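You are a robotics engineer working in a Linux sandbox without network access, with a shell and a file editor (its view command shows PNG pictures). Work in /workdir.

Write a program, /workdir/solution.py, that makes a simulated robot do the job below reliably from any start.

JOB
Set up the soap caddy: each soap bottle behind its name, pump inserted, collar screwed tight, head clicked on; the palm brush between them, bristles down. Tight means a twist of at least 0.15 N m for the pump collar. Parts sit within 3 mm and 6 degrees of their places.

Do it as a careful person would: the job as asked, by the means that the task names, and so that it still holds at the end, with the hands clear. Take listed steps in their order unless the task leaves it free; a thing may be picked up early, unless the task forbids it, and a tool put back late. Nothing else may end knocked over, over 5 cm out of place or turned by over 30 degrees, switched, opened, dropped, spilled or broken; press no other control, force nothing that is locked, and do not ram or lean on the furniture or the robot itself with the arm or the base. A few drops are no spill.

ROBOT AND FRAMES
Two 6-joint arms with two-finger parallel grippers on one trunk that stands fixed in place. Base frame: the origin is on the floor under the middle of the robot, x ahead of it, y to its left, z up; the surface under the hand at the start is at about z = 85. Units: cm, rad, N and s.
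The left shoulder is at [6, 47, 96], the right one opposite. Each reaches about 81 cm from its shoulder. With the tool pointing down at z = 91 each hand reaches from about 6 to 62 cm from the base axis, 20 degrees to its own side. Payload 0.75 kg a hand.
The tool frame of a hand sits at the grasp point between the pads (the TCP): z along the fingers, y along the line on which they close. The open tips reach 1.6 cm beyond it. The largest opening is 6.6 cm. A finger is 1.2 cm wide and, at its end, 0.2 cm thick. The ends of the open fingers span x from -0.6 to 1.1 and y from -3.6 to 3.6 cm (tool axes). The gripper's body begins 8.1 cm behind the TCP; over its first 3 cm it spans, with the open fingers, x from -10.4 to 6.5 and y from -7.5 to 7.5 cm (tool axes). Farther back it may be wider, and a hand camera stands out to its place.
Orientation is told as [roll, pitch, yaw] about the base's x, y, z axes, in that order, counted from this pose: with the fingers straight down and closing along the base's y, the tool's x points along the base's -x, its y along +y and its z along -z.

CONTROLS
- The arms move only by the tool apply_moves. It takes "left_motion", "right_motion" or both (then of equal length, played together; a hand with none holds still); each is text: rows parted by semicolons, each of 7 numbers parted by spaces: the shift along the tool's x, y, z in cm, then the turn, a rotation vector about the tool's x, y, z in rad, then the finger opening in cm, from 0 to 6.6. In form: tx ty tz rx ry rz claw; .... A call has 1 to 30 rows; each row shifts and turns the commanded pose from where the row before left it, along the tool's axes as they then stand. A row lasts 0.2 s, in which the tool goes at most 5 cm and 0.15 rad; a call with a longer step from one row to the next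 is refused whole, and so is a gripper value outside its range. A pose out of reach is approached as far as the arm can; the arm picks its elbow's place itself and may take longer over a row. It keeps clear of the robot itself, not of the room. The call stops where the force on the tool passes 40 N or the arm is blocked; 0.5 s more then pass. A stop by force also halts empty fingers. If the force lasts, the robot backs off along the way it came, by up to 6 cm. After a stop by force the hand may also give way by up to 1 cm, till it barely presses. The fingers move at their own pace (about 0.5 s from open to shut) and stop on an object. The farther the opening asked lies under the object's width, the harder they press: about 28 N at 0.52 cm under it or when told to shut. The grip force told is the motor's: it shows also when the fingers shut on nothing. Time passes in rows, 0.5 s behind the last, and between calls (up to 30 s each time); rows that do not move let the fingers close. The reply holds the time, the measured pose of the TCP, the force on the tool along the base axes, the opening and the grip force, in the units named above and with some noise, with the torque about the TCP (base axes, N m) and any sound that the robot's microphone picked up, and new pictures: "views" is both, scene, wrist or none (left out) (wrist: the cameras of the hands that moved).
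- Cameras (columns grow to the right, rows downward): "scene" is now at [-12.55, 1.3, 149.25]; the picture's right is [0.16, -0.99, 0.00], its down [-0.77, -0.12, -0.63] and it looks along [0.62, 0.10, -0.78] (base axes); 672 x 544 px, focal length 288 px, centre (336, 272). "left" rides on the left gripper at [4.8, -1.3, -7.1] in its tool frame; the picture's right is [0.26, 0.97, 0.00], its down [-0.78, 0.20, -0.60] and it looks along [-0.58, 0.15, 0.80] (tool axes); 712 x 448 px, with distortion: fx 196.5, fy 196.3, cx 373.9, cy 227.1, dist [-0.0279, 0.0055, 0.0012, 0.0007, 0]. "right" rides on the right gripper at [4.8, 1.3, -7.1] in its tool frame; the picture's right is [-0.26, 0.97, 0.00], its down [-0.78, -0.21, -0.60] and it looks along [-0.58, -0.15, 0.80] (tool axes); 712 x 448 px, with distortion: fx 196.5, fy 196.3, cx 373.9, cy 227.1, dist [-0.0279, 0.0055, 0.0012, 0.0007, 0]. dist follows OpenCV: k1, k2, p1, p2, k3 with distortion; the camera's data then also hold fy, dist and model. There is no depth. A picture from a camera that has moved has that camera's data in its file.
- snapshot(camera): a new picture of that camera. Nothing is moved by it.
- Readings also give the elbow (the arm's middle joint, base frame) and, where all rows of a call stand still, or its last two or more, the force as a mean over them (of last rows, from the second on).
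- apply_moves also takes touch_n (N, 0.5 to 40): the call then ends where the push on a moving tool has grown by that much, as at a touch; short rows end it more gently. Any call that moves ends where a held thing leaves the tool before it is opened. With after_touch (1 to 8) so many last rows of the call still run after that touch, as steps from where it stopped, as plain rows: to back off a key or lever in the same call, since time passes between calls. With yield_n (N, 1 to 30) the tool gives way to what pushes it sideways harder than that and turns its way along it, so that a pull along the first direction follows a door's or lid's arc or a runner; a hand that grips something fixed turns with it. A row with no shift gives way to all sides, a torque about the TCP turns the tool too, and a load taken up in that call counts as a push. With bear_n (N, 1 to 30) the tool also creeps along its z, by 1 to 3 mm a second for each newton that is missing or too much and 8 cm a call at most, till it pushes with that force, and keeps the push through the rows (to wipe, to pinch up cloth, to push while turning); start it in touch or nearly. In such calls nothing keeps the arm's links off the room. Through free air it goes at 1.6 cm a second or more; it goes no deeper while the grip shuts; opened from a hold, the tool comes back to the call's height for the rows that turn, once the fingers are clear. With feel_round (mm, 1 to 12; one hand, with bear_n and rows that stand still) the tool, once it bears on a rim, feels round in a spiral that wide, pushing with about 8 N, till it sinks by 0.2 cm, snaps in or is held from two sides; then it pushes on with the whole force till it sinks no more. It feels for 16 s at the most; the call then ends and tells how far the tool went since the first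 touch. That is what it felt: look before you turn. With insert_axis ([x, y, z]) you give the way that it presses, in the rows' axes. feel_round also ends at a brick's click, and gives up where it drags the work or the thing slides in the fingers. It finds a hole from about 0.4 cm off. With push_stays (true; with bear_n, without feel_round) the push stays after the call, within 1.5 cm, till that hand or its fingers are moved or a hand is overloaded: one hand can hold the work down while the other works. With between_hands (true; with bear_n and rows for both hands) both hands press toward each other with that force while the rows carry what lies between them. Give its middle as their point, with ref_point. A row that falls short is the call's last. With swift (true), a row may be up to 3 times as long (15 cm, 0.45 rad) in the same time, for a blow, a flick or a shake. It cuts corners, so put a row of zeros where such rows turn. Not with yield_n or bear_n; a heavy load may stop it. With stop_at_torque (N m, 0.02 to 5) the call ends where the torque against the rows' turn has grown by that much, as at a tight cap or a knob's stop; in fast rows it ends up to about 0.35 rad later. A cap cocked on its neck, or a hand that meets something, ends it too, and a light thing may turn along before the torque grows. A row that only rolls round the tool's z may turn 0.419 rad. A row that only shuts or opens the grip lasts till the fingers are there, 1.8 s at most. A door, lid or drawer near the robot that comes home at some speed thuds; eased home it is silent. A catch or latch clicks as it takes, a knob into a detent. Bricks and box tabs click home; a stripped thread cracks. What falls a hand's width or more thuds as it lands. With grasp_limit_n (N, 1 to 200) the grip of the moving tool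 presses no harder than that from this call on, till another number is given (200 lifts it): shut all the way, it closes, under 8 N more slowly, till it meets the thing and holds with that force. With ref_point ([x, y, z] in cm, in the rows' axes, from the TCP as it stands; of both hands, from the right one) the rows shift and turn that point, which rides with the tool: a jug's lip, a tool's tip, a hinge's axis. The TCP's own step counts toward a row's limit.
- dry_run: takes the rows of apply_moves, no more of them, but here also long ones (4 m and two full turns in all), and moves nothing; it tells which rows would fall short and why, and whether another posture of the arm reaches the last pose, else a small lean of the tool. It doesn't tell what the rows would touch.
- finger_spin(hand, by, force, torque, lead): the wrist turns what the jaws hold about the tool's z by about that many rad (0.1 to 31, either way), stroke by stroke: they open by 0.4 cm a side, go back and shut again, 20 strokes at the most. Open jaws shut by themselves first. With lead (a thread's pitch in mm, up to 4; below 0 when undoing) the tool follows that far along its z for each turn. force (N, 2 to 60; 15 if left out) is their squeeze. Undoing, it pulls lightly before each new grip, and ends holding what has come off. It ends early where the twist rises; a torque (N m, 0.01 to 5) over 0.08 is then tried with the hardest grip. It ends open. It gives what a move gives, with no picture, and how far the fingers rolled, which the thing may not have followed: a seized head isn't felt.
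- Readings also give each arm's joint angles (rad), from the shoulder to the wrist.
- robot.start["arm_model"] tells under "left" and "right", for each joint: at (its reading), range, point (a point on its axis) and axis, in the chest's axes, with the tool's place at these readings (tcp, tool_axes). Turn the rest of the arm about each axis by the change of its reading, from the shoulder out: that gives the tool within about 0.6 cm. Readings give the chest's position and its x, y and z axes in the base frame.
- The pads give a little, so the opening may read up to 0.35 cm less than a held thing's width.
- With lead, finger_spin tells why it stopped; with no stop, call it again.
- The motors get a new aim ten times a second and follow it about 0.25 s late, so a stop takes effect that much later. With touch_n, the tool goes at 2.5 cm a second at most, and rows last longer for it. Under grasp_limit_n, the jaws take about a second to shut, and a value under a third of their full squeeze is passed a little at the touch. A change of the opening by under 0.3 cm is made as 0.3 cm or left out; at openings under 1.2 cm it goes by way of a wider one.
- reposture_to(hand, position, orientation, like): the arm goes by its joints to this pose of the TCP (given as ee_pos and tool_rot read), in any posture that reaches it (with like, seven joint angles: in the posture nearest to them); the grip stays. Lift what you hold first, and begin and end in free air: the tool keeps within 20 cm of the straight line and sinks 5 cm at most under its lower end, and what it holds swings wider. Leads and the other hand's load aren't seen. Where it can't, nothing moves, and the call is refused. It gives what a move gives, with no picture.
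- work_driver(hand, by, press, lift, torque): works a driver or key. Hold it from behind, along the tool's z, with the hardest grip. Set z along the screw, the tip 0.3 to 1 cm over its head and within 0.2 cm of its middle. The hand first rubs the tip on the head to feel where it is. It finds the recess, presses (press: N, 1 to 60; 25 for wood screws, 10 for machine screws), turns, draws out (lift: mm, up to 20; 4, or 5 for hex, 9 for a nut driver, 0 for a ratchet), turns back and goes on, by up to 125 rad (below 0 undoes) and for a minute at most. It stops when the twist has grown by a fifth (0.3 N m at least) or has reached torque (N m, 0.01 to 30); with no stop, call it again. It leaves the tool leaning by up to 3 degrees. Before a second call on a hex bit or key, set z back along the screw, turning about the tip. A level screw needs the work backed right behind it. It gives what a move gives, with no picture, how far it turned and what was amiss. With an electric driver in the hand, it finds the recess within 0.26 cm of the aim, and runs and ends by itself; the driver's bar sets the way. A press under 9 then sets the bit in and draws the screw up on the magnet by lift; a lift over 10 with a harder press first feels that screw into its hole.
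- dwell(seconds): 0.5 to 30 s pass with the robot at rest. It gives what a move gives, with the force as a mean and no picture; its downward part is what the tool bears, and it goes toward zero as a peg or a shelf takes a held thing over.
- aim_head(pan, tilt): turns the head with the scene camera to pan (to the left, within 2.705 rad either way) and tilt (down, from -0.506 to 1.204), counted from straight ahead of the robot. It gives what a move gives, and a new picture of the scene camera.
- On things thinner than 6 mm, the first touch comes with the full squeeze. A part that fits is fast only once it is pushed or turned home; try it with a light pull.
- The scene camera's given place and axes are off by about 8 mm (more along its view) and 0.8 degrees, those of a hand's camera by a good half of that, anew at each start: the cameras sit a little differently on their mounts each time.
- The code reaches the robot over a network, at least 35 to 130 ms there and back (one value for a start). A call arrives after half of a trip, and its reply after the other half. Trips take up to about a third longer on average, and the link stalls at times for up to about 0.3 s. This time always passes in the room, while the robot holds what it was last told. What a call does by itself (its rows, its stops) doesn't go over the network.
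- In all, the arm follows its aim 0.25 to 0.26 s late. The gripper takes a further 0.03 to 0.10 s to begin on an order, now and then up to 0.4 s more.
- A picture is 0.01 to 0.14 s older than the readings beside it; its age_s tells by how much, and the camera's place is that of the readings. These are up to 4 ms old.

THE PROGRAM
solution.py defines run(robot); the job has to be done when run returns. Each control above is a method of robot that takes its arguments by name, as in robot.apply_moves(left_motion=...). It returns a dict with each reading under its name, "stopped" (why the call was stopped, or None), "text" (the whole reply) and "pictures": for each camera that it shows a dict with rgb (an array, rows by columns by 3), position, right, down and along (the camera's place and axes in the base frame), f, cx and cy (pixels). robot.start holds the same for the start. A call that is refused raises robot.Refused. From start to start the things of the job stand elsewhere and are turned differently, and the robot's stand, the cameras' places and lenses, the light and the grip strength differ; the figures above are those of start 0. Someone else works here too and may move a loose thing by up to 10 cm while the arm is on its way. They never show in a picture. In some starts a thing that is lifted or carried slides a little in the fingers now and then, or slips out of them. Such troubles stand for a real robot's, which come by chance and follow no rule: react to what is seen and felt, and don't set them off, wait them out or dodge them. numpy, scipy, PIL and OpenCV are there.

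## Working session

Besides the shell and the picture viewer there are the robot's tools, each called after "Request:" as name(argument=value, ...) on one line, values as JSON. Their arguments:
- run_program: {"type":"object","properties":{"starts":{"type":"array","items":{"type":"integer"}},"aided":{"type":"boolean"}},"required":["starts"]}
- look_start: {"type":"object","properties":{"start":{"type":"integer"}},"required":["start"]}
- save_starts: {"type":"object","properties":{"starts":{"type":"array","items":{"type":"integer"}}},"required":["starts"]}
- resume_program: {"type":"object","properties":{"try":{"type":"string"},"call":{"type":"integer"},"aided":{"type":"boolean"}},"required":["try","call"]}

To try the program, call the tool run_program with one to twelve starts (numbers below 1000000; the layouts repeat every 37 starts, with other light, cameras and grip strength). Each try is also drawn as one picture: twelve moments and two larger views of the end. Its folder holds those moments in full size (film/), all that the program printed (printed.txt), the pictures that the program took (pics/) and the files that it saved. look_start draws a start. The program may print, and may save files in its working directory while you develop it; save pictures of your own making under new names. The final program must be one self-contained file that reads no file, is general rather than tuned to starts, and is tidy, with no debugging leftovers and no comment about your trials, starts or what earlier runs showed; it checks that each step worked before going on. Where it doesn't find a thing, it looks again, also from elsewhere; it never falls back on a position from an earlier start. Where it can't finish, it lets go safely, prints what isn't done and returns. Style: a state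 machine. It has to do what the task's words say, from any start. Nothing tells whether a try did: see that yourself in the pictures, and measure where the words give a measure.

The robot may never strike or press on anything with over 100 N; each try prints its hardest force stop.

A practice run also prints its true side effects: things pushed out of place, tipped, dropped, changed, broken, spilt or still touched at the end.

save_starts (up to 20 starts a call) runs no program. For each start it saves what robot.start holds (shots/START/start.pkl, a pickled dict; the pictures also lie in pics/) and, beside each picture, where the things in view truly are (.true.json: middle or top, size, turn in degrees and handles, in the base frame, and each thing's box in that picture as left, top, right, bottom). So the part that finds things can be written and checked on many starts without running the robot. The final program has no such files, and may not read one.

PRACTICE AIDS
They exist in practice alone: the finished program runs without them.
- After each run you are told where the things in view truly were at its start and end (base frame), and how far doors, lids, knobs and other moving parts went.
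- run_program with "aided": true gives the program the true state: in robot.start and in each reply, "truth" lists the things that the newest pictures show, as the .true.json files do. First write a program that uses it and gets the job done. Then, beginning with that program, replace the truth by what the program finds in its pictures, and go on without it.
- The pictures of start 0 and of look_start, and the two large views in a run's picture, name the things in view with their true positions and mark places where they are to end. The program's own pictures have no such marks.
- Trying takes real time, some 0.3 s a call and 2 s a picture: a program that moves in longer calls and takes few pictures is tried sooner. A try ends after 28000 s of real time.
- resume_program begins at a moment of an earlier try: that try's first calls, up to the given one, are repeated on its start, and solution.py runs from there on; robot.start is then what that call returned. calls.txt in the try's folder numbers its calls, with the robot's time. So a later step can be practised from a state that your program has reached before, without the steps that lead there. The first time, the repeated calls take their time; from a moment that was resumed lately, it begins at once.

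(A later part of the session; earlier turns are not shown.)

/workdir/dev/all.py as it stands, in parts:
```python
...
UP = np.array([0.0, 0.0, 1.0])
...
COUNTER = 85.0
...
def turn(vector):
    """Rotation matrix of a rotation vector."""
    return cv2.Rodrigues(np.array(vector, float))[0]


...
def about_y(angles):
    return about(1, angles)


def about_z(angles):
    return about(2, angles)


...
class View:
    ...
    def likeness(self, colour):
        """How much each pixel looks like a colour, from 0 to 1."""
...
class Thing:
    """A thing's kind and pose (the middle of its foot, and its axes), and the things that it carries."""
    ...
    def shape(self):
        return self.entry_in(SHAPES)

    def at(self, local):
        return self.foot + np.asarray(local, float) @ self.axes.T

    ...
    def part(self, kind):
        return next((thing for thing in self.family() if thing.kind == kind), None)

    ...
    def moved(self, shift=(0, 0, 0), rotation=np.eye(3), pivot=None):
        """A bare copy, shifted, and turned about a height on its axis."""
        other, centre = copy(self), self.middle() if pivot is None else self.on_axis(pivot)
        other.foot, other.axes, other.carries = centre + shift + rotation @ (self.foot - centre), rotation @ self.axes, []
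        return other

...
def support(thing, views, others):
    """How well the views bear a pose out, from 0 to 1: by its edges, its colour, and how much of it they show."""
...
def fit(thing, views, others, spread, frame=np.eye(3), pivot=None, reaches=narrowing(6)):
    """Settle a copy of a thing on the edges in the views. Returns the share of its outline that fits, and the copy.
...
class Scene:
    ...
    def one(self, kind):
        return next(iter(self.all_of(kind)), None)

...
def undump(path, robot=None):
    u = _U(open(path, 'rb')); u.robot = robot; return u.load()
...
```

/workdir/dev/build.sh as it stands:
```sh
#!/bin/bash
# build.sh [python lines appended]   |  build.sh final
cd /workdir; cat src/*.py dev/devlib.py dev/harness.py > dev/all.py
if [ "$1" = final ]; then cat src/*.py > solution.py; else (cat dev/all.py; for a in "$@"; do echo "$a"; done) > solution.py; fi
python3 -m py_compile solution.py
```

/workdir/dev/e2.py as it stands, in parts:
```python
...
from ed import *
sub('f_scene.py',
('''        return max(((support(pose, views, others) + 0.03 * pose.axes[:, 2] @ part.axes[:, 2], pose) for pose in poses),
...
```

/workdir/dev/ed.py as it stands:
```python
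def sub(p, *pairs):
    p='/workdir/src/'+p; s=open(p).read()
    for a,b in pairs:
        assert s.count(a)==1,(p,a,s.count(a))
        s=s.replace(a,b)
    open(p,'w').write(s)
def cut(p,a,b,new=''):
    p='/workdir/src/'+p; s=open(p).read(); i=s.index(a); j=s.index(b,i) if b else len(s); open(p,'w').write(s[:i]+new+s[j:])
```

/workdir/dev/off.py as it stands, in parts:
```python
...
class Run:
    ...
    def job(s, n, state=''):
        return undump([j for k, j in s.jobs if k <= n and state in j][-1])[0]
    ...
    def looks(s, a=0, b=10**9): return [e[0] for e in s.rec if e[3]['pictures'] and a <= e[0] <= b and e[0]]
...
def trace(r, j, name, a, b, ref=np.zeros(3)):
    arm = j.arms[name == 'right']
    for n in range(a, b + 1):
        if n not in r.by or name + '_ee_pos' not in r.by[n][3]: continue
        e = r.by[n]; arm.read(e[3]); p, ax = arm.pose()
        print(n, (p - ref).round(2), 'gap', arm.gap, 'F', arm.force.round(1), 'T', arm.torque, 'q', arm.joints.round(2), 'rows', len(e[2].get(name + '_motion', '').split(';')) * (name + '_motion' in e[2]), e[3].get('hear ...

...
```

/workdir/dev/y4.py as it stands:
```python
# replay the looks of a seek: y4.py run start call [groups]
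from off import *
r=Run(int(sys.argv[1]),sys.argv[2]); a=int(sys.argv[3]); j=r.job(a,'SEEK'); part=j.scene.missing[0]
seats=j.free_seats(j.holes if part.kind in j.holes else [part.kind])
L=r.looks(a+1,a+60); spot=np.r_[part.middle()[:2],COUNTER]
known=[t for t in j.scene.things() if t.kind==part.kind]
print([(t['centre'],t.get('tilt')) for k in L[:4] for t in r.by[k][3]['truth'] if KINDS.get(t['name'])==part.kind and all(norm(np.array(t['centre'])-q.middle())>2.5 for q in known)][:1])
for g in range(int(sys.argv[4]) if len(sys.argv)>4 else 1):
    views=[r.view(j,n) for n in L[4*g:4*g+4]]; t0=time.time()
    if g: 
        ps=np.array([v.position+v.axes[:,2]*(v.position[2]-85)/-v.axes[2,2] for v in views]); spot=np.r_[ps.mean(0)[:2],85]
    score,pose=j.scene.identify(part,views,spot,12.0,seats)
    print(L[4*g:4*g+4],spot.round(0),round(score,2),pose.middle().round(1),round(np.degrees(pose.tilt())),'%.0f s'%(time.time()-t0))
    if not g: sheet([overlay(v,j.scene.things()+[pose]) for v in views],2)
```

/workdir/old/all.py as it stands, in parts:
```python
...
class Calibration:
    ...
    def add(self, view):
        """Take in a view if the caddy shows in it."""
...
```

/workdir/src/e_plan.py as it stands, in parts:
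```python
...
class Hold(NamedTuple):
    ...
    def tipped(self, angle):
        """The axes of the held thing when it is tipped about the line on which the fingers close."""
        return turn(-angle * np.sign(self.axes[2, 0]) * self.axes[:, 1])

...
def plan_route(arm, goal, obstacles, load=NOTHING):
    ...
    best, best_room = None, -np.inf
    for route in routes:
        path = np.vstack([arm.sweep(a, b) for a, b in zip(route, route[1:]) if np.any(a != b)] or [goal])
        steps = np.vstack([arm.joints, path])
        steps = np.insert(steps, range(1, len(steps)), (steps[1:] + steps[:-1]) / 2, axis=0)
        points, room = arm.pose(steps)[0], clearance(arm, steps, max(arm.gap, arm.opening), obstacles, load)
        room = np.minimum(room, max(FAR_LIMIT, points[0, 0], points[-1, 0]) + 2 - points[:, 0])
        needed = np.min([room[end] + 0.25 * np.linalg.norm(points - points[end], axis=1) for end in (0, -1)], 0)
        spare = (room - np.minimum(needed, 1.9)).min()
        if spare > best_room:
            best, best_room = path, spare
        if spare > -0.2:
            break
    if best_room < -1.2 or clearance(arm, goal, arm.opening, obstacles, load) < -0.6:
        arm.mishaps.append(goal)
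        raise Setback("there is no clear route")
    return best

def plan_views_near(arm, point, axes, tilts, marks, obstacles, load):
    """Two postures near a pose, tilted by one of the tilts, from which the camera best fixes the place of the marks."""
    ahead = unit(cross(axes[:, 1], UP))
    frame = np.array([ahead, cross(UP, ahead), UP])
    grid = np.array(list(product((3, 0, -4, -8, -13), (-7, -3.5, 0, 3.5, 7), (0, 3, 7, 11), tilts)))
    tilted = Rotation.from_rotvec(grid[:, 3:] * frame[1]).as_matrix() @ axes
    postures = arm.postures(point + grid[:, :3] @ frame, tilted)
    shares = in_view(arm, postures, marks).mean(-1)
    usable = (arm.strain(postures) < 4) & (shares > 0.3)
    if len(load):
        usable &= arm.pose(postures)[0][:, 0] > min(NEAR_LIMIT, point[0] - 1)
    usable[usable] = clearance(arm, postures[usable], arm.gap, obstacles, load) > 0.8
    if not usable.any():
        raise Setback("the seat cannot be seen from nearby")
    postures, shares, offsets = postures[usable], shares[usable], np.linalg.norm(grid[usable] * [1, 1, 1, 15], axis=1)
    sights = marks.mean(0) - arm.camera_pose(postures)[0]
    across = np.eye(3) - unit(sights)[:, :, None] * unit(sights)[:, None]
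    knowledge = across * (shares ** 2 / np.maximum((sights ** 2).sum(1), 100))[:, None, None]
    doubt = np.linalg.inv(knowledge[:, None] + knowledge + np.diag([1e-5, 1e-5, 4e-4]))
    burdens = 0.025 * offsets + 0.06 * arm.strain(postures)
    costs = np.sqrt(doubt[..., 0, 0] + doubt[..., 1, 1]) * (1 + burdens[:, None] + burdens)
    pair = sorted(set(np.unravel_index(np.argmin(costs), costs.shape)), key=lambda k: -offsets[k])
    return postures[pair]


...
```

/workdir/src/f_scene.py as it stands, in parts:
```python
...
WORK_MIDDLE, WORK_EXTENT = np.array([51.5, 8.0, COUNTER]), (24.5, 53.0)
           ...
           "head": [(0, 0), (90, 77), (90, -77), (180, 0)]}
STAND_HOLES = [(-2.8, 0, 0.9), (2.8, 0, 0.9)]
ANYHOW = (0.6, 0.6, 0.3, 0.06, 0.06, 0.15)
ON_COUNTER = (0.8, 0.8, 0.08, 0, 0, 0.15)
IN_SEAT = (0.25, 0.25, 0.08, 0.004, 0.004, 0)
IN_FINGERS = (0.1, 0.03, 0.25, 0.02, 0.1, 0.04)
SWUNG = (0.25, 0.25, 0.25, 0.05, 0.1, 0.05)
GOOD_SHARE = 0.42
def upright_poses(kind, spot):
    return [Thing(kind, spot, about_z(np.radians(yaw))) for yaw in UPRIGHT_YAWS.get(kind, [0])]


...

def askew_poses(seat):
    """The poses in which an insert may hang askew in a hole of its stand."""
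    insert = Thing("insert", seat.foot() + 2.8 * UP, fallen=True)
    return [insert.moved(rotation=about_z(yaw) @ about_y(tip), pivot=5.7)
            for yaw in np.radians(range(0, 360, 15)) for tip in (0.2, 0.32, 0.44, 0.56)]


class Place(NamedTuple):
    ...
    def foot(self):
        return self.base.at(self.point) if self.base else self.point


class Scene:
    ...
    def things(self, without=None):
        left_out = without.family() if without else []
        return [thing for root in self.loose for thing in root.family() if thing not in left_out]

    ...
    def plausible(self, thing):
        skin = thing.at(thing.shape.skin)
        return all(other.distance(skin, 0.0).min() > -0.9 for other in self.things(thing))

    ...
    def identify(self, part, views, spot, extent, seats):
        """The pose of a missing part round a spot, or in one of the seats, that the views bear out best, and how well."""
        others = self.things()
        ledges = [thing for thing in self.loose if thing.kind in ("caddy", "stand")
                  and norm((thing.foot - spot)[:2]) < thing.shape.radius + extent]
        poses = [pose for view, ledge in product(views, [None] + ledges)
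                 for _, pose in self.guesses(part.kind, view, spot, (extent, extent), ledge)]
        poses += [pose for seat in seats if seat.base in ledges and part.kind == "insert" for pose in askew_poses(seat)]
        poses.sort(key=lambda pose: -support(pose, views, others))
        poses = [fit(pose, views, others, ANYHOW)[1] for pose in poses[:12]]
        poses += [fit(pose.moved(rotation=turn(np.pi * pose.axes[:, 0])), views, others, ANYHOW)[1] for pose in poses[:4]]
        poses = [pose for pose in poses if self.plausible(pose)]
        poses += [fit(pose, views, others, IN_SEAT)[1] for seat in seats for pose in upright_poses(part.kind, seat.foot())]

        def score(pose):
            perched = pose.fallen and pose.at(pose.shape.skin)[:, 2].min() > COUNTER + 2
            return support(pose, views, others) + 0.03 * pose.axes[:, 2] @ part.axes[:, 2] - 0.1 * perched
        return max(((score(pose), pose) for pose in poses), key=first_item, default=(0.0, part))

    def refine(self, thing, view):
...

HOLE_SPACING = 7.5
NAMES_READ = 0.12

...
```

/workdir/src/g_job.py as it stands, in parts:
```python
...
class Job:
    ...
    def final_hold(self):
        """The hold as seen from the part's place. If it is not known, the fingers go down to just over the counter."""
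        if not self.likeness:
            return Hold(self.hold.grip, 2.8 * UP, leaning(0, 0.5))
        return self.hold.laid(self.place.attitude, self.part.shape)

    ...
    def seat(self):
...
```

```bash
cd /workdir; cp -r src src_bak_031; python3 - <<'E'
import sys; sys.path.insert(0,'dev')
from ed import *
sub('src/e_plan.py',
("        spare = (room - np.minimum(needed, 1.9)).min()\n","        spare = np.maximum(room - np.minimum(needed, 1.9), 0.5 * room - 1.2).min()\n"),
("""    grid = np.array(list(product((3, 0, -4, -8, -13), (-7, -3.5, 0, 3.5, 7), (0, 3, 7, 11), tilts)))
""","""    tilts = np.add(tilts, max(0.0, np.arctan2(axes[:, 2] @ ahead, -axes[2, 2]) - 1.2))
    grid = np.array(list(product((3, 0, -4, -8, -13), (-7, -3.5, 0, 3.5, 7), (0, 3, 7, 11), tilts)))
"""))
sub('src/g_job.py',
("""        if not self.likeness:
            return
        pivot, held""","""        if not self.likeness or len(self.likeness.trace[0]) < 30:
            return
        pivot, held"""))
E
python3 - <<'E'
import sys; sys.path.insert(0,'/workdir/dev')
from off import *
r=Run(31,37); j=r.job(99,'SEEK'); c=j.scene.one('caddy'); L=r.looks(100,112)
print(c.foot,[t for t in r.by[L[0]][3]['truth'] if 'insert' in t['name'] or 'caddy' in t['name']])
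import re
for d in sorted(glob.glob('/workdir/runs/02[89]_start*'))[:8]:
    o=[]
    for p in glob.glob(d+'/job_*.SEAT.pkl'):
        jj=undump(p)[0]
        if jj.likeness: o.append((jj.part.kind[:4],len(jj.likeness.trace[0])))
    print(sorted(o))
E
python3 dev/y4.py 31 37 99 1
```

```text
[52.321 -3.658 85.014] [{'name': 'soap caddy', 'centre': [52.2, -3.5, 86.5], 'size': [22.0, 7.0, 3.0], 'yaw': -84.0, 'tilt': 0, 'foot_top_z': [85.0, 88.0]}, {'name': 'pump insert', 'centre': [49.7, -5.5, 89.1], 'size': [2.5, 2.5, 12.1], 'yaw': -60.0, 'tilt': 119, 'foot_top_z': [84.9, 93.4]}, {'name': 'pump insert', 'centre': [50.9, -27.0, 91.9], 'size': [2.5, 2.5, 12.1], 'yaw': -82.0, 'tilt': 0, 'foot_top_z': [85.9, 98.0]}]
[('brus', 218), ('coll', 124), ('coll', 132), ('dish', 367), ('hand', 228), ('hand', 297), ('hand', 298), ('head', 28), ('head', 109), ('inse', 118), ('inse', 209)]
[('brus', 219), ('coll', 98), ('coll', 114), ('dish', 295), ('hand', 351), ('head', 86), ('head', 89), ('inse', 133), ('inse', 174)]
[('brus', 156), ('coll', 123), ('coll', 130), ('dish', 280), ('dish', 306), ('dish', 325), ('hand', 390), ('head', 73), ('head', 107), ('inse', 123), ('inse', 125)]
[('brus', 207), ('coll', 124), ('coll', 134), ('dish', 349), ('hand', 343), ('head', 86), ('head', 125), ('inse', 146), ('inse', 184)]
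[('brus', 216), ('coll', 124), ('coll', 133), ('dish', 199), ('dish', 303), ('dish', 306), ('hand', 329), ('head', 91), ('head', 122), ('inse', 150), ('inse', 234)]
[('brus', 235), ('coll', 122), ('coll', 136), ('dish', 348), ('hand', 383), ('head', 92), ('head', 133), ('inse', 123), ('inse', 130)]
[('brus', 232), ('coll', 115), ('coll', 131), ('dish', 345), ('hand', 360), ('head', 93), ('head', 115), ('inse', 91), ('inse', 92)]
[('brus', 229), ('coll', 118), ('coll', 124), ('dish', 312), ('hand', 389), ('head', 27), ('head', 93), ('head', 124), ('inse', 122), ('inse', 185)]
[([49.7, -5.5, 89.1], 119)]
[101, 103, 105, 108] [42. -2. 85.] 0.25 [32.   9.3 87.8] 66 33 sTraceback (most recent call last):
  File "<stdin>", line 3, in <module>
  File "/workdir/dev/ed.py", line 2, in sub
    p='/workdir/src/'+p; s=open(p).read()
                           ~~~~^^^
FileNotFoundError: [Errno 2] No such file or directory: '/workdir/src/src/e_plan.py'
```

View /workdir/dev/g.png

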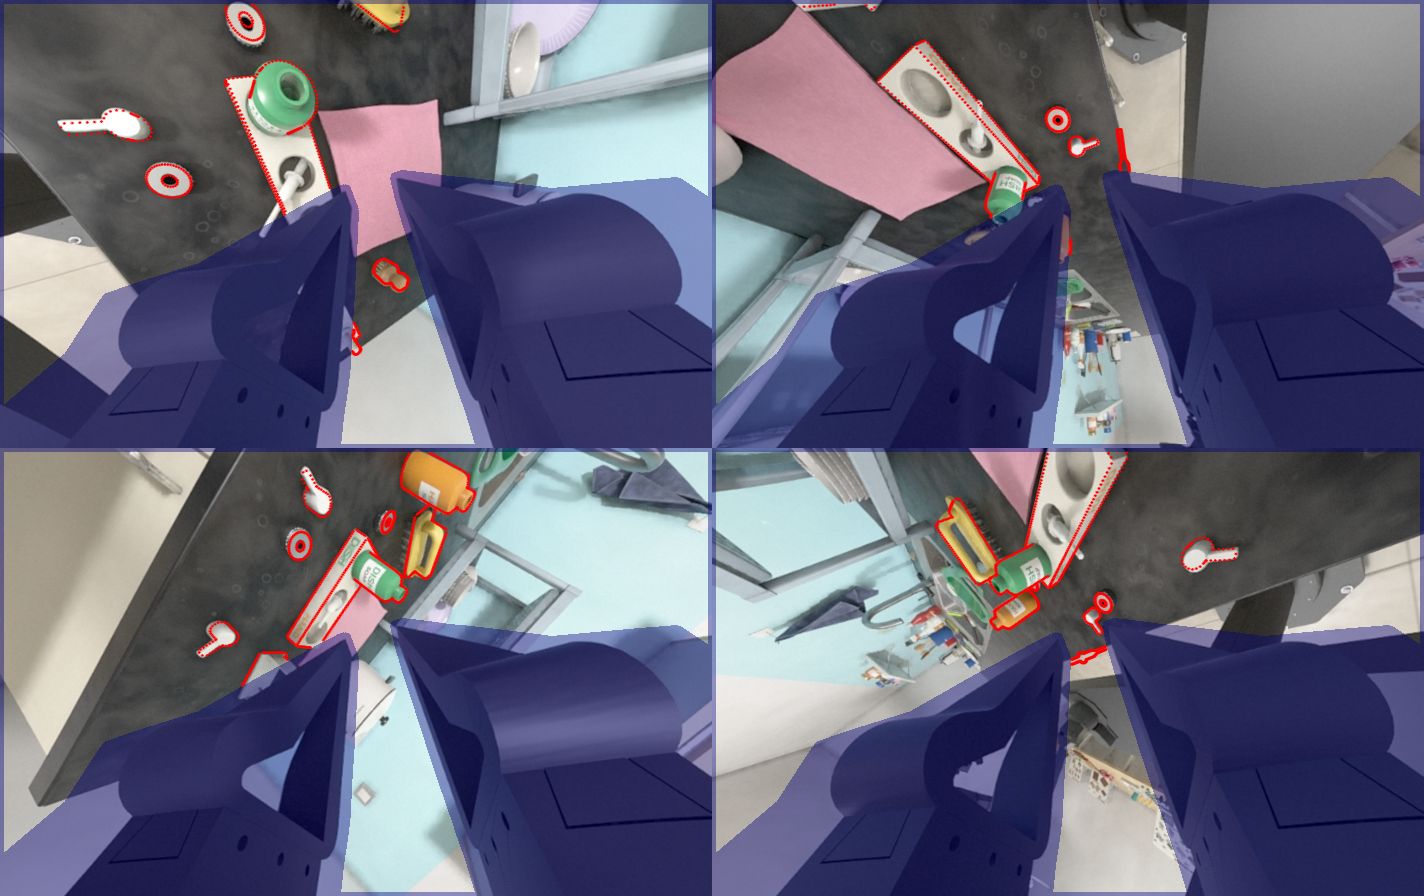

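```bash
cd /workdir; python3 - <<'E'
import sys; sys.path.insert(0,'dev')
from ed import *
sub('e_plan.py',
("        spare = (room - np.minimum(needed, 1.9)).min()\n","        spare = np.maximum(room - np.minimum(needed, 1.9), 0.5 * room - 1.2).min()\n"),
("""    grid = np.array(list(product((3, 0, -4, -8, -13), (-7, -3.5, 0, 3.5, 7), (0, 3, 7, 11), tilts)))
""","""    tilts = np.add(tilts, max(0.0, np.arctan2(axes[:, 2] @ ahead, -axes[2, 2]) - 1.2))
    grid = np.array(list(product((3, 0, -4, -8, -13), (-7, -3.5, 0, 3.5, 7), (0, 3, 7, 11), tilts)))
"""))
sub('g_job.py',
("""        if not self.likeness:
            return
        pivot, held""","""        if not self.likeness or len(self.likeness.trace[0]) < 20:
            return
        pivot, held"""))
sub('f_scene.py',
('''def askew_poses(seat):
    """The poses in which an insert may hang askew in a hole of its stand."""
    insert = Thing("insert", seat.foot() + 2.8 * UP, fallen=True)
    return [insert.moved(rotation=about_z(yaw) @ about_y(tip), pivot=5.7)
            for yaw in np.radians(range(0, 360, 15)) for tip in (0.2, 0.32, 0.44, 0.56)]
''','''def lodged_poses(ledge):
    """The poses in which an insert may lodge in a free hole: askew in its stand, or top first in the caddy."""
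    holes, level, pivot, tips = LODGING[ledge.kind]
    inserts = [Thing("insert", ledge.at([x, 0, level - pivot]), fallen=True) for x in holes
               if all(abs(part.seat[0] - x) > 1.5 for part in ledge.carries)]
    return [insert.moved(rotation=about_z(yaw) @ about_y(tip), pivot=pivot)
            for insert, yaw, tip in product(inserts, np.radians(range(0, 360, 10)), tips)]
'''),
('''STAND_HOLES = [(-2.8, 0, 0.9), (2.8, 0, 0.9)]
''','''STAND_HOLES = [(-2.8, 0, 0.9), (2.8, 0, 0.9)]
HOLE_SPACING = 7.5
# Where an insert may lodge: the holes, the level and the point of its axis that meet there, and how far it is tipped.
LODGING = {"stand": ((-2.8, 2.8), 9.4, 5.7, (0.2, 0.32, 0.44, 0.56, 0.68)),
           "caddy": ((-HOLE_SPACING, 0, HOLE_SPACING), 2.3, 9.7, (1.94, 2.08))}
'''),
('''HOLE_SPACING = 7.5
NAMES_READ''','''NAMES_READ'''),
('''        ledges = [thing for thing in self.loose if thing.kind in ("caddy", "stand")
''','''        ledges = [thing for thing in self.loose if thing.kind in LODGING
'''),
('''        poses += [pose for seat in seats if seat.base in ledges and part.kind == "insert" for pose in askew_poses(seat)]
        poses.sort(key=lambda pose: -support(pose, views, others))
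        poses = [fit(pose, views, others, ANYHOW)[1] for pose in poses[:12]]
        poses += [fit(pose.moved(rotation=turn(np.pi * pose.axes[:, 0])), views, others, ANYHOW)[1] for pose in poses[:4]]
        poses = [pose for pose in poses if self.plausible(pose)]
        poses += [fit(pose, views, others, IN_SEAT)[1] for seat in seats for pose in upright_poses(part.kind, seat.foot())]

        def score(pose):
            perched = pose.fallen and pose.at(pose.shape.skin)[:, 2].min() > COUNTER + 2
            return support(pose, views, others) + 0.03 * pose.axes[:, 2] @ part.axes[:, 2] - 0.1 * perched
        return max(((score(pose), pose) for pose in poses), key=first_item, default=(0.0, part))
''','''        lying = likeliest(poses, 12, ANYHOW)
        lying += likeliest([pose.moved(rotation=turn(np.pi * pose.axes[:, 0])) for pose in lying[:4]], 4, ANYHOW)
        lodged = [pose for ledge in ledges if part.kind == "insert" for pose in lodged_poses(ledge)]
        seated = [pose for seat in seats for pose in upright_poses(part.kind, seat.foot())]
        # The more poses of a sort there are, the likelier it is that one of them fits by chance.
        odds = [(-0.1 * (pose.at(pose.shape.skin)[:, 2].min() > COUNTER + 2), pose)
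                for pose in lying if self.plausible(pose)]
        odds += [(0.0, pose) for pose in likeliest(lodged, 3, ANYHOW)]
        odds += [(0.1, pose) for pose in likeliest(seated, 6, IN_SEAT)]
        return max(((bonus + support(pose, views, others) + 0.03 * pose.axes[:, 2] @ part.axes[:, 2], pose)
                    for bonus, pose in odds), key=first_item, default=(0.0, part))
'''),
('''        others = self.things()
        ledges =''','''        others = self.things()

        def likeliest(trials, count, spread):
            trials = sorted(trials, key=lambda trial: -support(trial, views, others))
            return [fit(trial, views, others, spread)[1] for trial in trials[:count]]

        ledges ='''),
('''        skin = thing.at(thing.shape.skin)
        return all(other''','''        skin, within = thing.at(thing.shape.skin), (np.abs(thing.foot - WORK_MIDDLE)[:2] < np.add(WORK_EXTENT, 1)).all()
        return within and all(other'''))
E
bash dev/build.sh; python3 dev/y4.py 31 37 99 3; python3 dev/y4.py 31 51 105 2;  python3 dev/y4.py 31 56 95 2
```

```text
[([49.7, -5.5, 89.1], 119)]
[101, 103, 105, 108] [42. -2. 85.] 0.57 [49.9 -5.4 89.1] 119 48 s
[111, 113, 115, 117] [71. 58. 85.] 0.27 [59.9 66.9 85.8] 81 25 s
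[119, 122, 125, 127] [ 2. -5. 85.] 0.13 [51.6  3.8 95. ] 0 5 s
[([47.9, -15.9, 94.5], 39)]
[107, 109, 111, 114] [ 48. -16.  85.] 0.54 [ 48.1 -15.7  94.5] 38 82 s
[116, 118, 120, 123] [70. 35. 85.] 0.27 [68.9 38.7 85.9] 83 14 s
[([34.5, -11.2, 91.9], 0)]
[97, 99, 101, 103] [40. -5. 85.] 0.51 [ 35. -11.  92.] 0 77 s
[105, 107, 109, 111] [73. 20. 85.] 0.46 [ 35.1 -11.1  92. ] 0 13 s
```

```bash
cd /workdir; sed -i 's/(np.abs(thing.foot - WORK_MIDDLE)\[:2\] < np.add/(np.abs(thing.middle() - WORK_MIDDLE)[:2] < np.add/' src/f_scene.py; awk 'length>120{print FILENAME":"FNR": "$0}' src/*.py | sed 's/^src\///' | cut -c1-220; python3 -c "import pyflakes" ; python3 -c "import black"; python3 -c "import pycodestyle"
```

```text
a_geometry.py:136:             return cv2.GaussianBlur(doubled(x, y).mean(-2) / ((x * x + y * y).mean(-1, keepdims=True) + 225), (0, 0), blur)
b_arm.py:83:         raised = np.arctan2(np.hypot(x, y), z) - np.arctan2(self.fore * np.sin(fold), self.upper + self.fore * np.cos(fold))
b_arm.py:98:         return np.stack([waist, shoulder, elbow, twist, pitch, continued(roll, seed[5], 2 * np.pi)], -1) - self.errors[:6]
b_arm.py:105:         """How awkward postures are: zero at ease, more where motions have failed, infinite where the arm cannot work."""
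b_arm.py:123:         path = self.solve(at + shares * (point - at), Rotation.from_rotvec(shares * rotation).as_matrix() @ at_axes, seed)
b_arm.py:245:             if norm((at - point)[:2]) < level and abs((at - point)[2]) < height and norm(turn_vector(axes @ at_axes.T)) < 0.02:
c_things.py:201:         other.foot, other.axes, other.carries = centre + shift + rotation @ (self.foot - centre), rotation @ self.axes, []
c_things.py:255:     """Match a thing's outline to edges. Returns its points with their edge pixels and normals, and how many are in view."""
c_things.py:259:     edges, strength = find_edges(view.colour if two_way else view.tint(thing.shape.colour), pixels, normals, reach, two_way)
c_things.py:338:     enough = np.mean([min(1.0, 4 * len(seen) / len(thing.outline(view, (), 0.15)[0])) for seen, view in zip(edges, views)])
c_things.py:339:     return np.concatenate(edges).sum() / shown * ramp(np.concatenate(colours).sum() / shown, 0.0, 0.4) * min(1.0, 1.4 * enough)
d_calib.py:15:     pixels = view.pixels(local @ np.vstack([turn(roll * sight) @ swings for roll in np.linspace(-0.6, 0.6, 9) * spread]))
d_calib.py:29:         step = -np.linalg.solve(weighted @ jacobian + prior, weighted @ misfit + prior @ np.r_[view.position - origin, 0, 0, 0])
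d_calib.py:49:         across = (np.eye(3) - unit(sights)[:, :, None] * unit(sights)[:, None]) / np.linalg.norm(sights, axis=1)[:, None, None]
d_calib.py:75:         self.caddy.place(self.first_caddy.foot + np.r_[self.state[32:34], 0], about_z(self.state[34]) @ self.first_caddy.axes)
d_calib.py:97:                 jacobian[:, first:first + 16] = np.c_[error_jacobian(view.arm, view.joints, points, gradient), np.ones(len(points))]
e_plan.py:77:     "fallen head": [Grip(1.55, (0.3, side, 0.9), 4.6, 6.2, 0.85) for side in (1.2, -1.2)] + [Grip(1.1, (0.3, 0, 0.9), 2.1, 3.6, None)],
e_plan.py:113:     return np.concatenate([hand, forearm], -2), np.repeat([0.15, 0.7, 0.3, 4.5], [len(fingers), len(body), len(load), 8])
e_plan.py:151:         shifts = np.stack([BACK_OFF * aways, 0.4 * BACK_OFF * aways, 0 * aways] + [0 * aways + k * rise * UP for k in (0.5, 1)], 1)
e_plan.py:179:     holds = sorted(((cost, grip.hold(lean)) for grip in grips for cost, lean in grip.leans(part.fallen)), key=lambda entry: entry[0])
e_plan.py:180:     return [(cost, cache(partial(plan_approach, arm, part, hold, obstacles, rise, True))) for cost, hold in holds for arm in arms]
e_plan.py:201:         shifts = np.array([up * UP + back * inward for up, back in ((5, 0), (10, 0), (6, 7), (16, 0), (13, 10), (22, 14))])
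e_plan.py:207:     routes = [np.array([arm.joints, first, second, goal]) for first, second in product(detours(arm.joints), detours(goal))]
e_plan.py:283:     cameras = marks.mean(0) + np.outer(random.uniform(5, 15, count), outward) + random.uniform([0, -9, 14], [0, 9, 22], (count, 3))
e_plan.py:287:     merit = in_view(arm, postures, marks).mean(-1) * (unit(cameras - marks.mean(0)) @ outward) * (arm.strain(postures) < 2)
e_plan.py:323:                 ways = arm.solve(points[first] + np.outer([0, 3, 6], away), np.tile(axes[first], (3, 1, 1)), postures[first])
e_plan.py:324:                 if np.isfinite(path_strain(arm, ways)) and clearance(arm, ways, opening, obstacles, partner=partner).min() > 0:
f_scene.py:38:         yield [pose.moved(np.r_[(spot - pose.middle())[:2], spot[2] - pose.at(pose.shape.skin)[:, 2].min()]) for pose in poses]
f_scene.py:51:     """Where a part's foot goes: a point of the thing that takes it, or a spot on the counter with the part's axes there."""
f_scene.py:124:         """Add the things of a kind that stand upright in a view and are not known yet. Inserts come with their stand."""
f_scene.py:128:         found = [thing for score, thing in search(view, uncovered(view, self.things()), upright_poses(kind, spot), extent)
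f_scene.py:136:         skin, within = thing.at(thing.shape.skin), (np.abs(thing.middle() - WORK_MIDDLE)[:2] < np.add(WORK_EXTENT, 1)).all()
f_scene.py:162:         """The pose of a missing part round a spot, or in one of the seats, that the views bear out best, and how well."""
f_scene.py:193:         return max((fit(thing, views, self.others(thing), spread, reaches=narrowing(first)) for first in (6, 18)), key=first_item)
f_scene.py:199:         for radius, recent, enough in ((2.5, views, 0.7), (2.5, views[-1:], GOOD_SHARE), (12.0, views[-1:], GOOD_SHARE)):
f_scene.py:217:         discs = spots[:, None] + np.vstack([circle(0, radius, np.linspace(0, 6.2, 20)) for radius in np.linspace(0.8, room, 4)])
f_scene.py:218:         rooms = cKDTree(np.vstack([thing.at(thing.shape.skin)[:, :2] for thing in self.things()])).query(spots[:, :2])[0]
f_scene.py:220:         for spot in spots[bare][np.argsort((np.linalg.norm(spots[:, :2] - near, axis=1) - 4 * np.minimum(rooms, 10))[bare])]:
f_scene.py:233:     free = uncovered(view, [other for other in others if norm(other.middle() - view.position) < norm(caddy.foot - view.position) + 5])
f_scene.py:235:         patch = view.project(caddy.at([[end * x, face, z] for x in np.arange(4.0, 10.6, 0.1) for z in np.linspace(1.0, 2.0, 5)]))
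f_scene.py:236:         lettered, seen = np.repeat(np.abs(np.arange(4.0, 10.6, 0.1) - HOLE_SPACING) < 2.1, 5), sample(free, patch) > 0.99
g_job.py:49:         return f"{self.action} the {self.kind}" + (f" of the {self.bottle}" if self.bottle not in ("", self.kind) else "")
g_job.py:108:         seats += [Place(stand, hole) for stand in self.scene.all_of("stand") for hole in STAND_HOLES if "insert" in kinds]
g_job.py:233:             reply = self.robot.aim_head(pan=float(np.arctan2(offset[1], offset[0])), tilt=float(np.arcsin(-unit(offset)[2])))
g_job.py:384:         """Plan to stand a fallen part on a free spot; or else to lay it on its side there, or to bring it there as it lies."""
g_job.py:386:         spots, others = self.scene.free_spots(self.overview, 5.0 + part.shape.height / 4, near)[:7], self.scene.things(part)
g_job.py:394:                     way = plan_transfer(picks, Thing(part.kind, spot), others, 2.0, lambda hold: hold.laid(attitude(hold), part.shape))
g_job.py:409:         for spot in [part.middle(), *hints, *(seat.foot() for seat in seats), *product((38, 58), (0, 20, -20, 40), [0])]:
g_job.py:510:         """Measure from the side, with the other hand's camera, how a part that was taken up lying hangs in the fingers."""
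g_job.py:514:         postures, shares = lookouts(other, part.at(part.shape.skin[::8]), others + [part], point[2] - 6, self.setbacks[self.step])
g_job.py:520:             starts = [part.moved(rotation=turn(swing * axes[:, 1]), pivot=pivot) for swing in np.arange(-0.5, 0.51, 0.1)]
g_job.py:525:                 self.hold, self.likeness = Hold(self.hold.grip, part.local(point), part.axes.T @ axes), traced(part, views[0])
g_job.py:535:             way = plan_approach(arm, self.goal(), self.final_hold(), self.scene.things(), self.entry_depth() + 2.0, False)
g_job.py:594:         _, pose = max((fit(part.moved(rise * UP), [view], others, (0.15, 0.15, 0.2, 0.02, 0.02, 0.05)) for rise in (0, 0.6, 1.5)),Traceback (most recent call last):
  File "<string>", line 1, in <module>
    import pyflakes
ModuleNotFoundError: No module named 'pyflakes'
Traceback (most recent call last):
  File "<string>", line 1, in <module>
    import black
ModuleNotFoundError: No module named 'black'
Traceback (most recent call last):
  File "<string>", line 1, in <module>
    import pycodestyle
ModuleNotFoundError: No module named 'pycodestyle'
```

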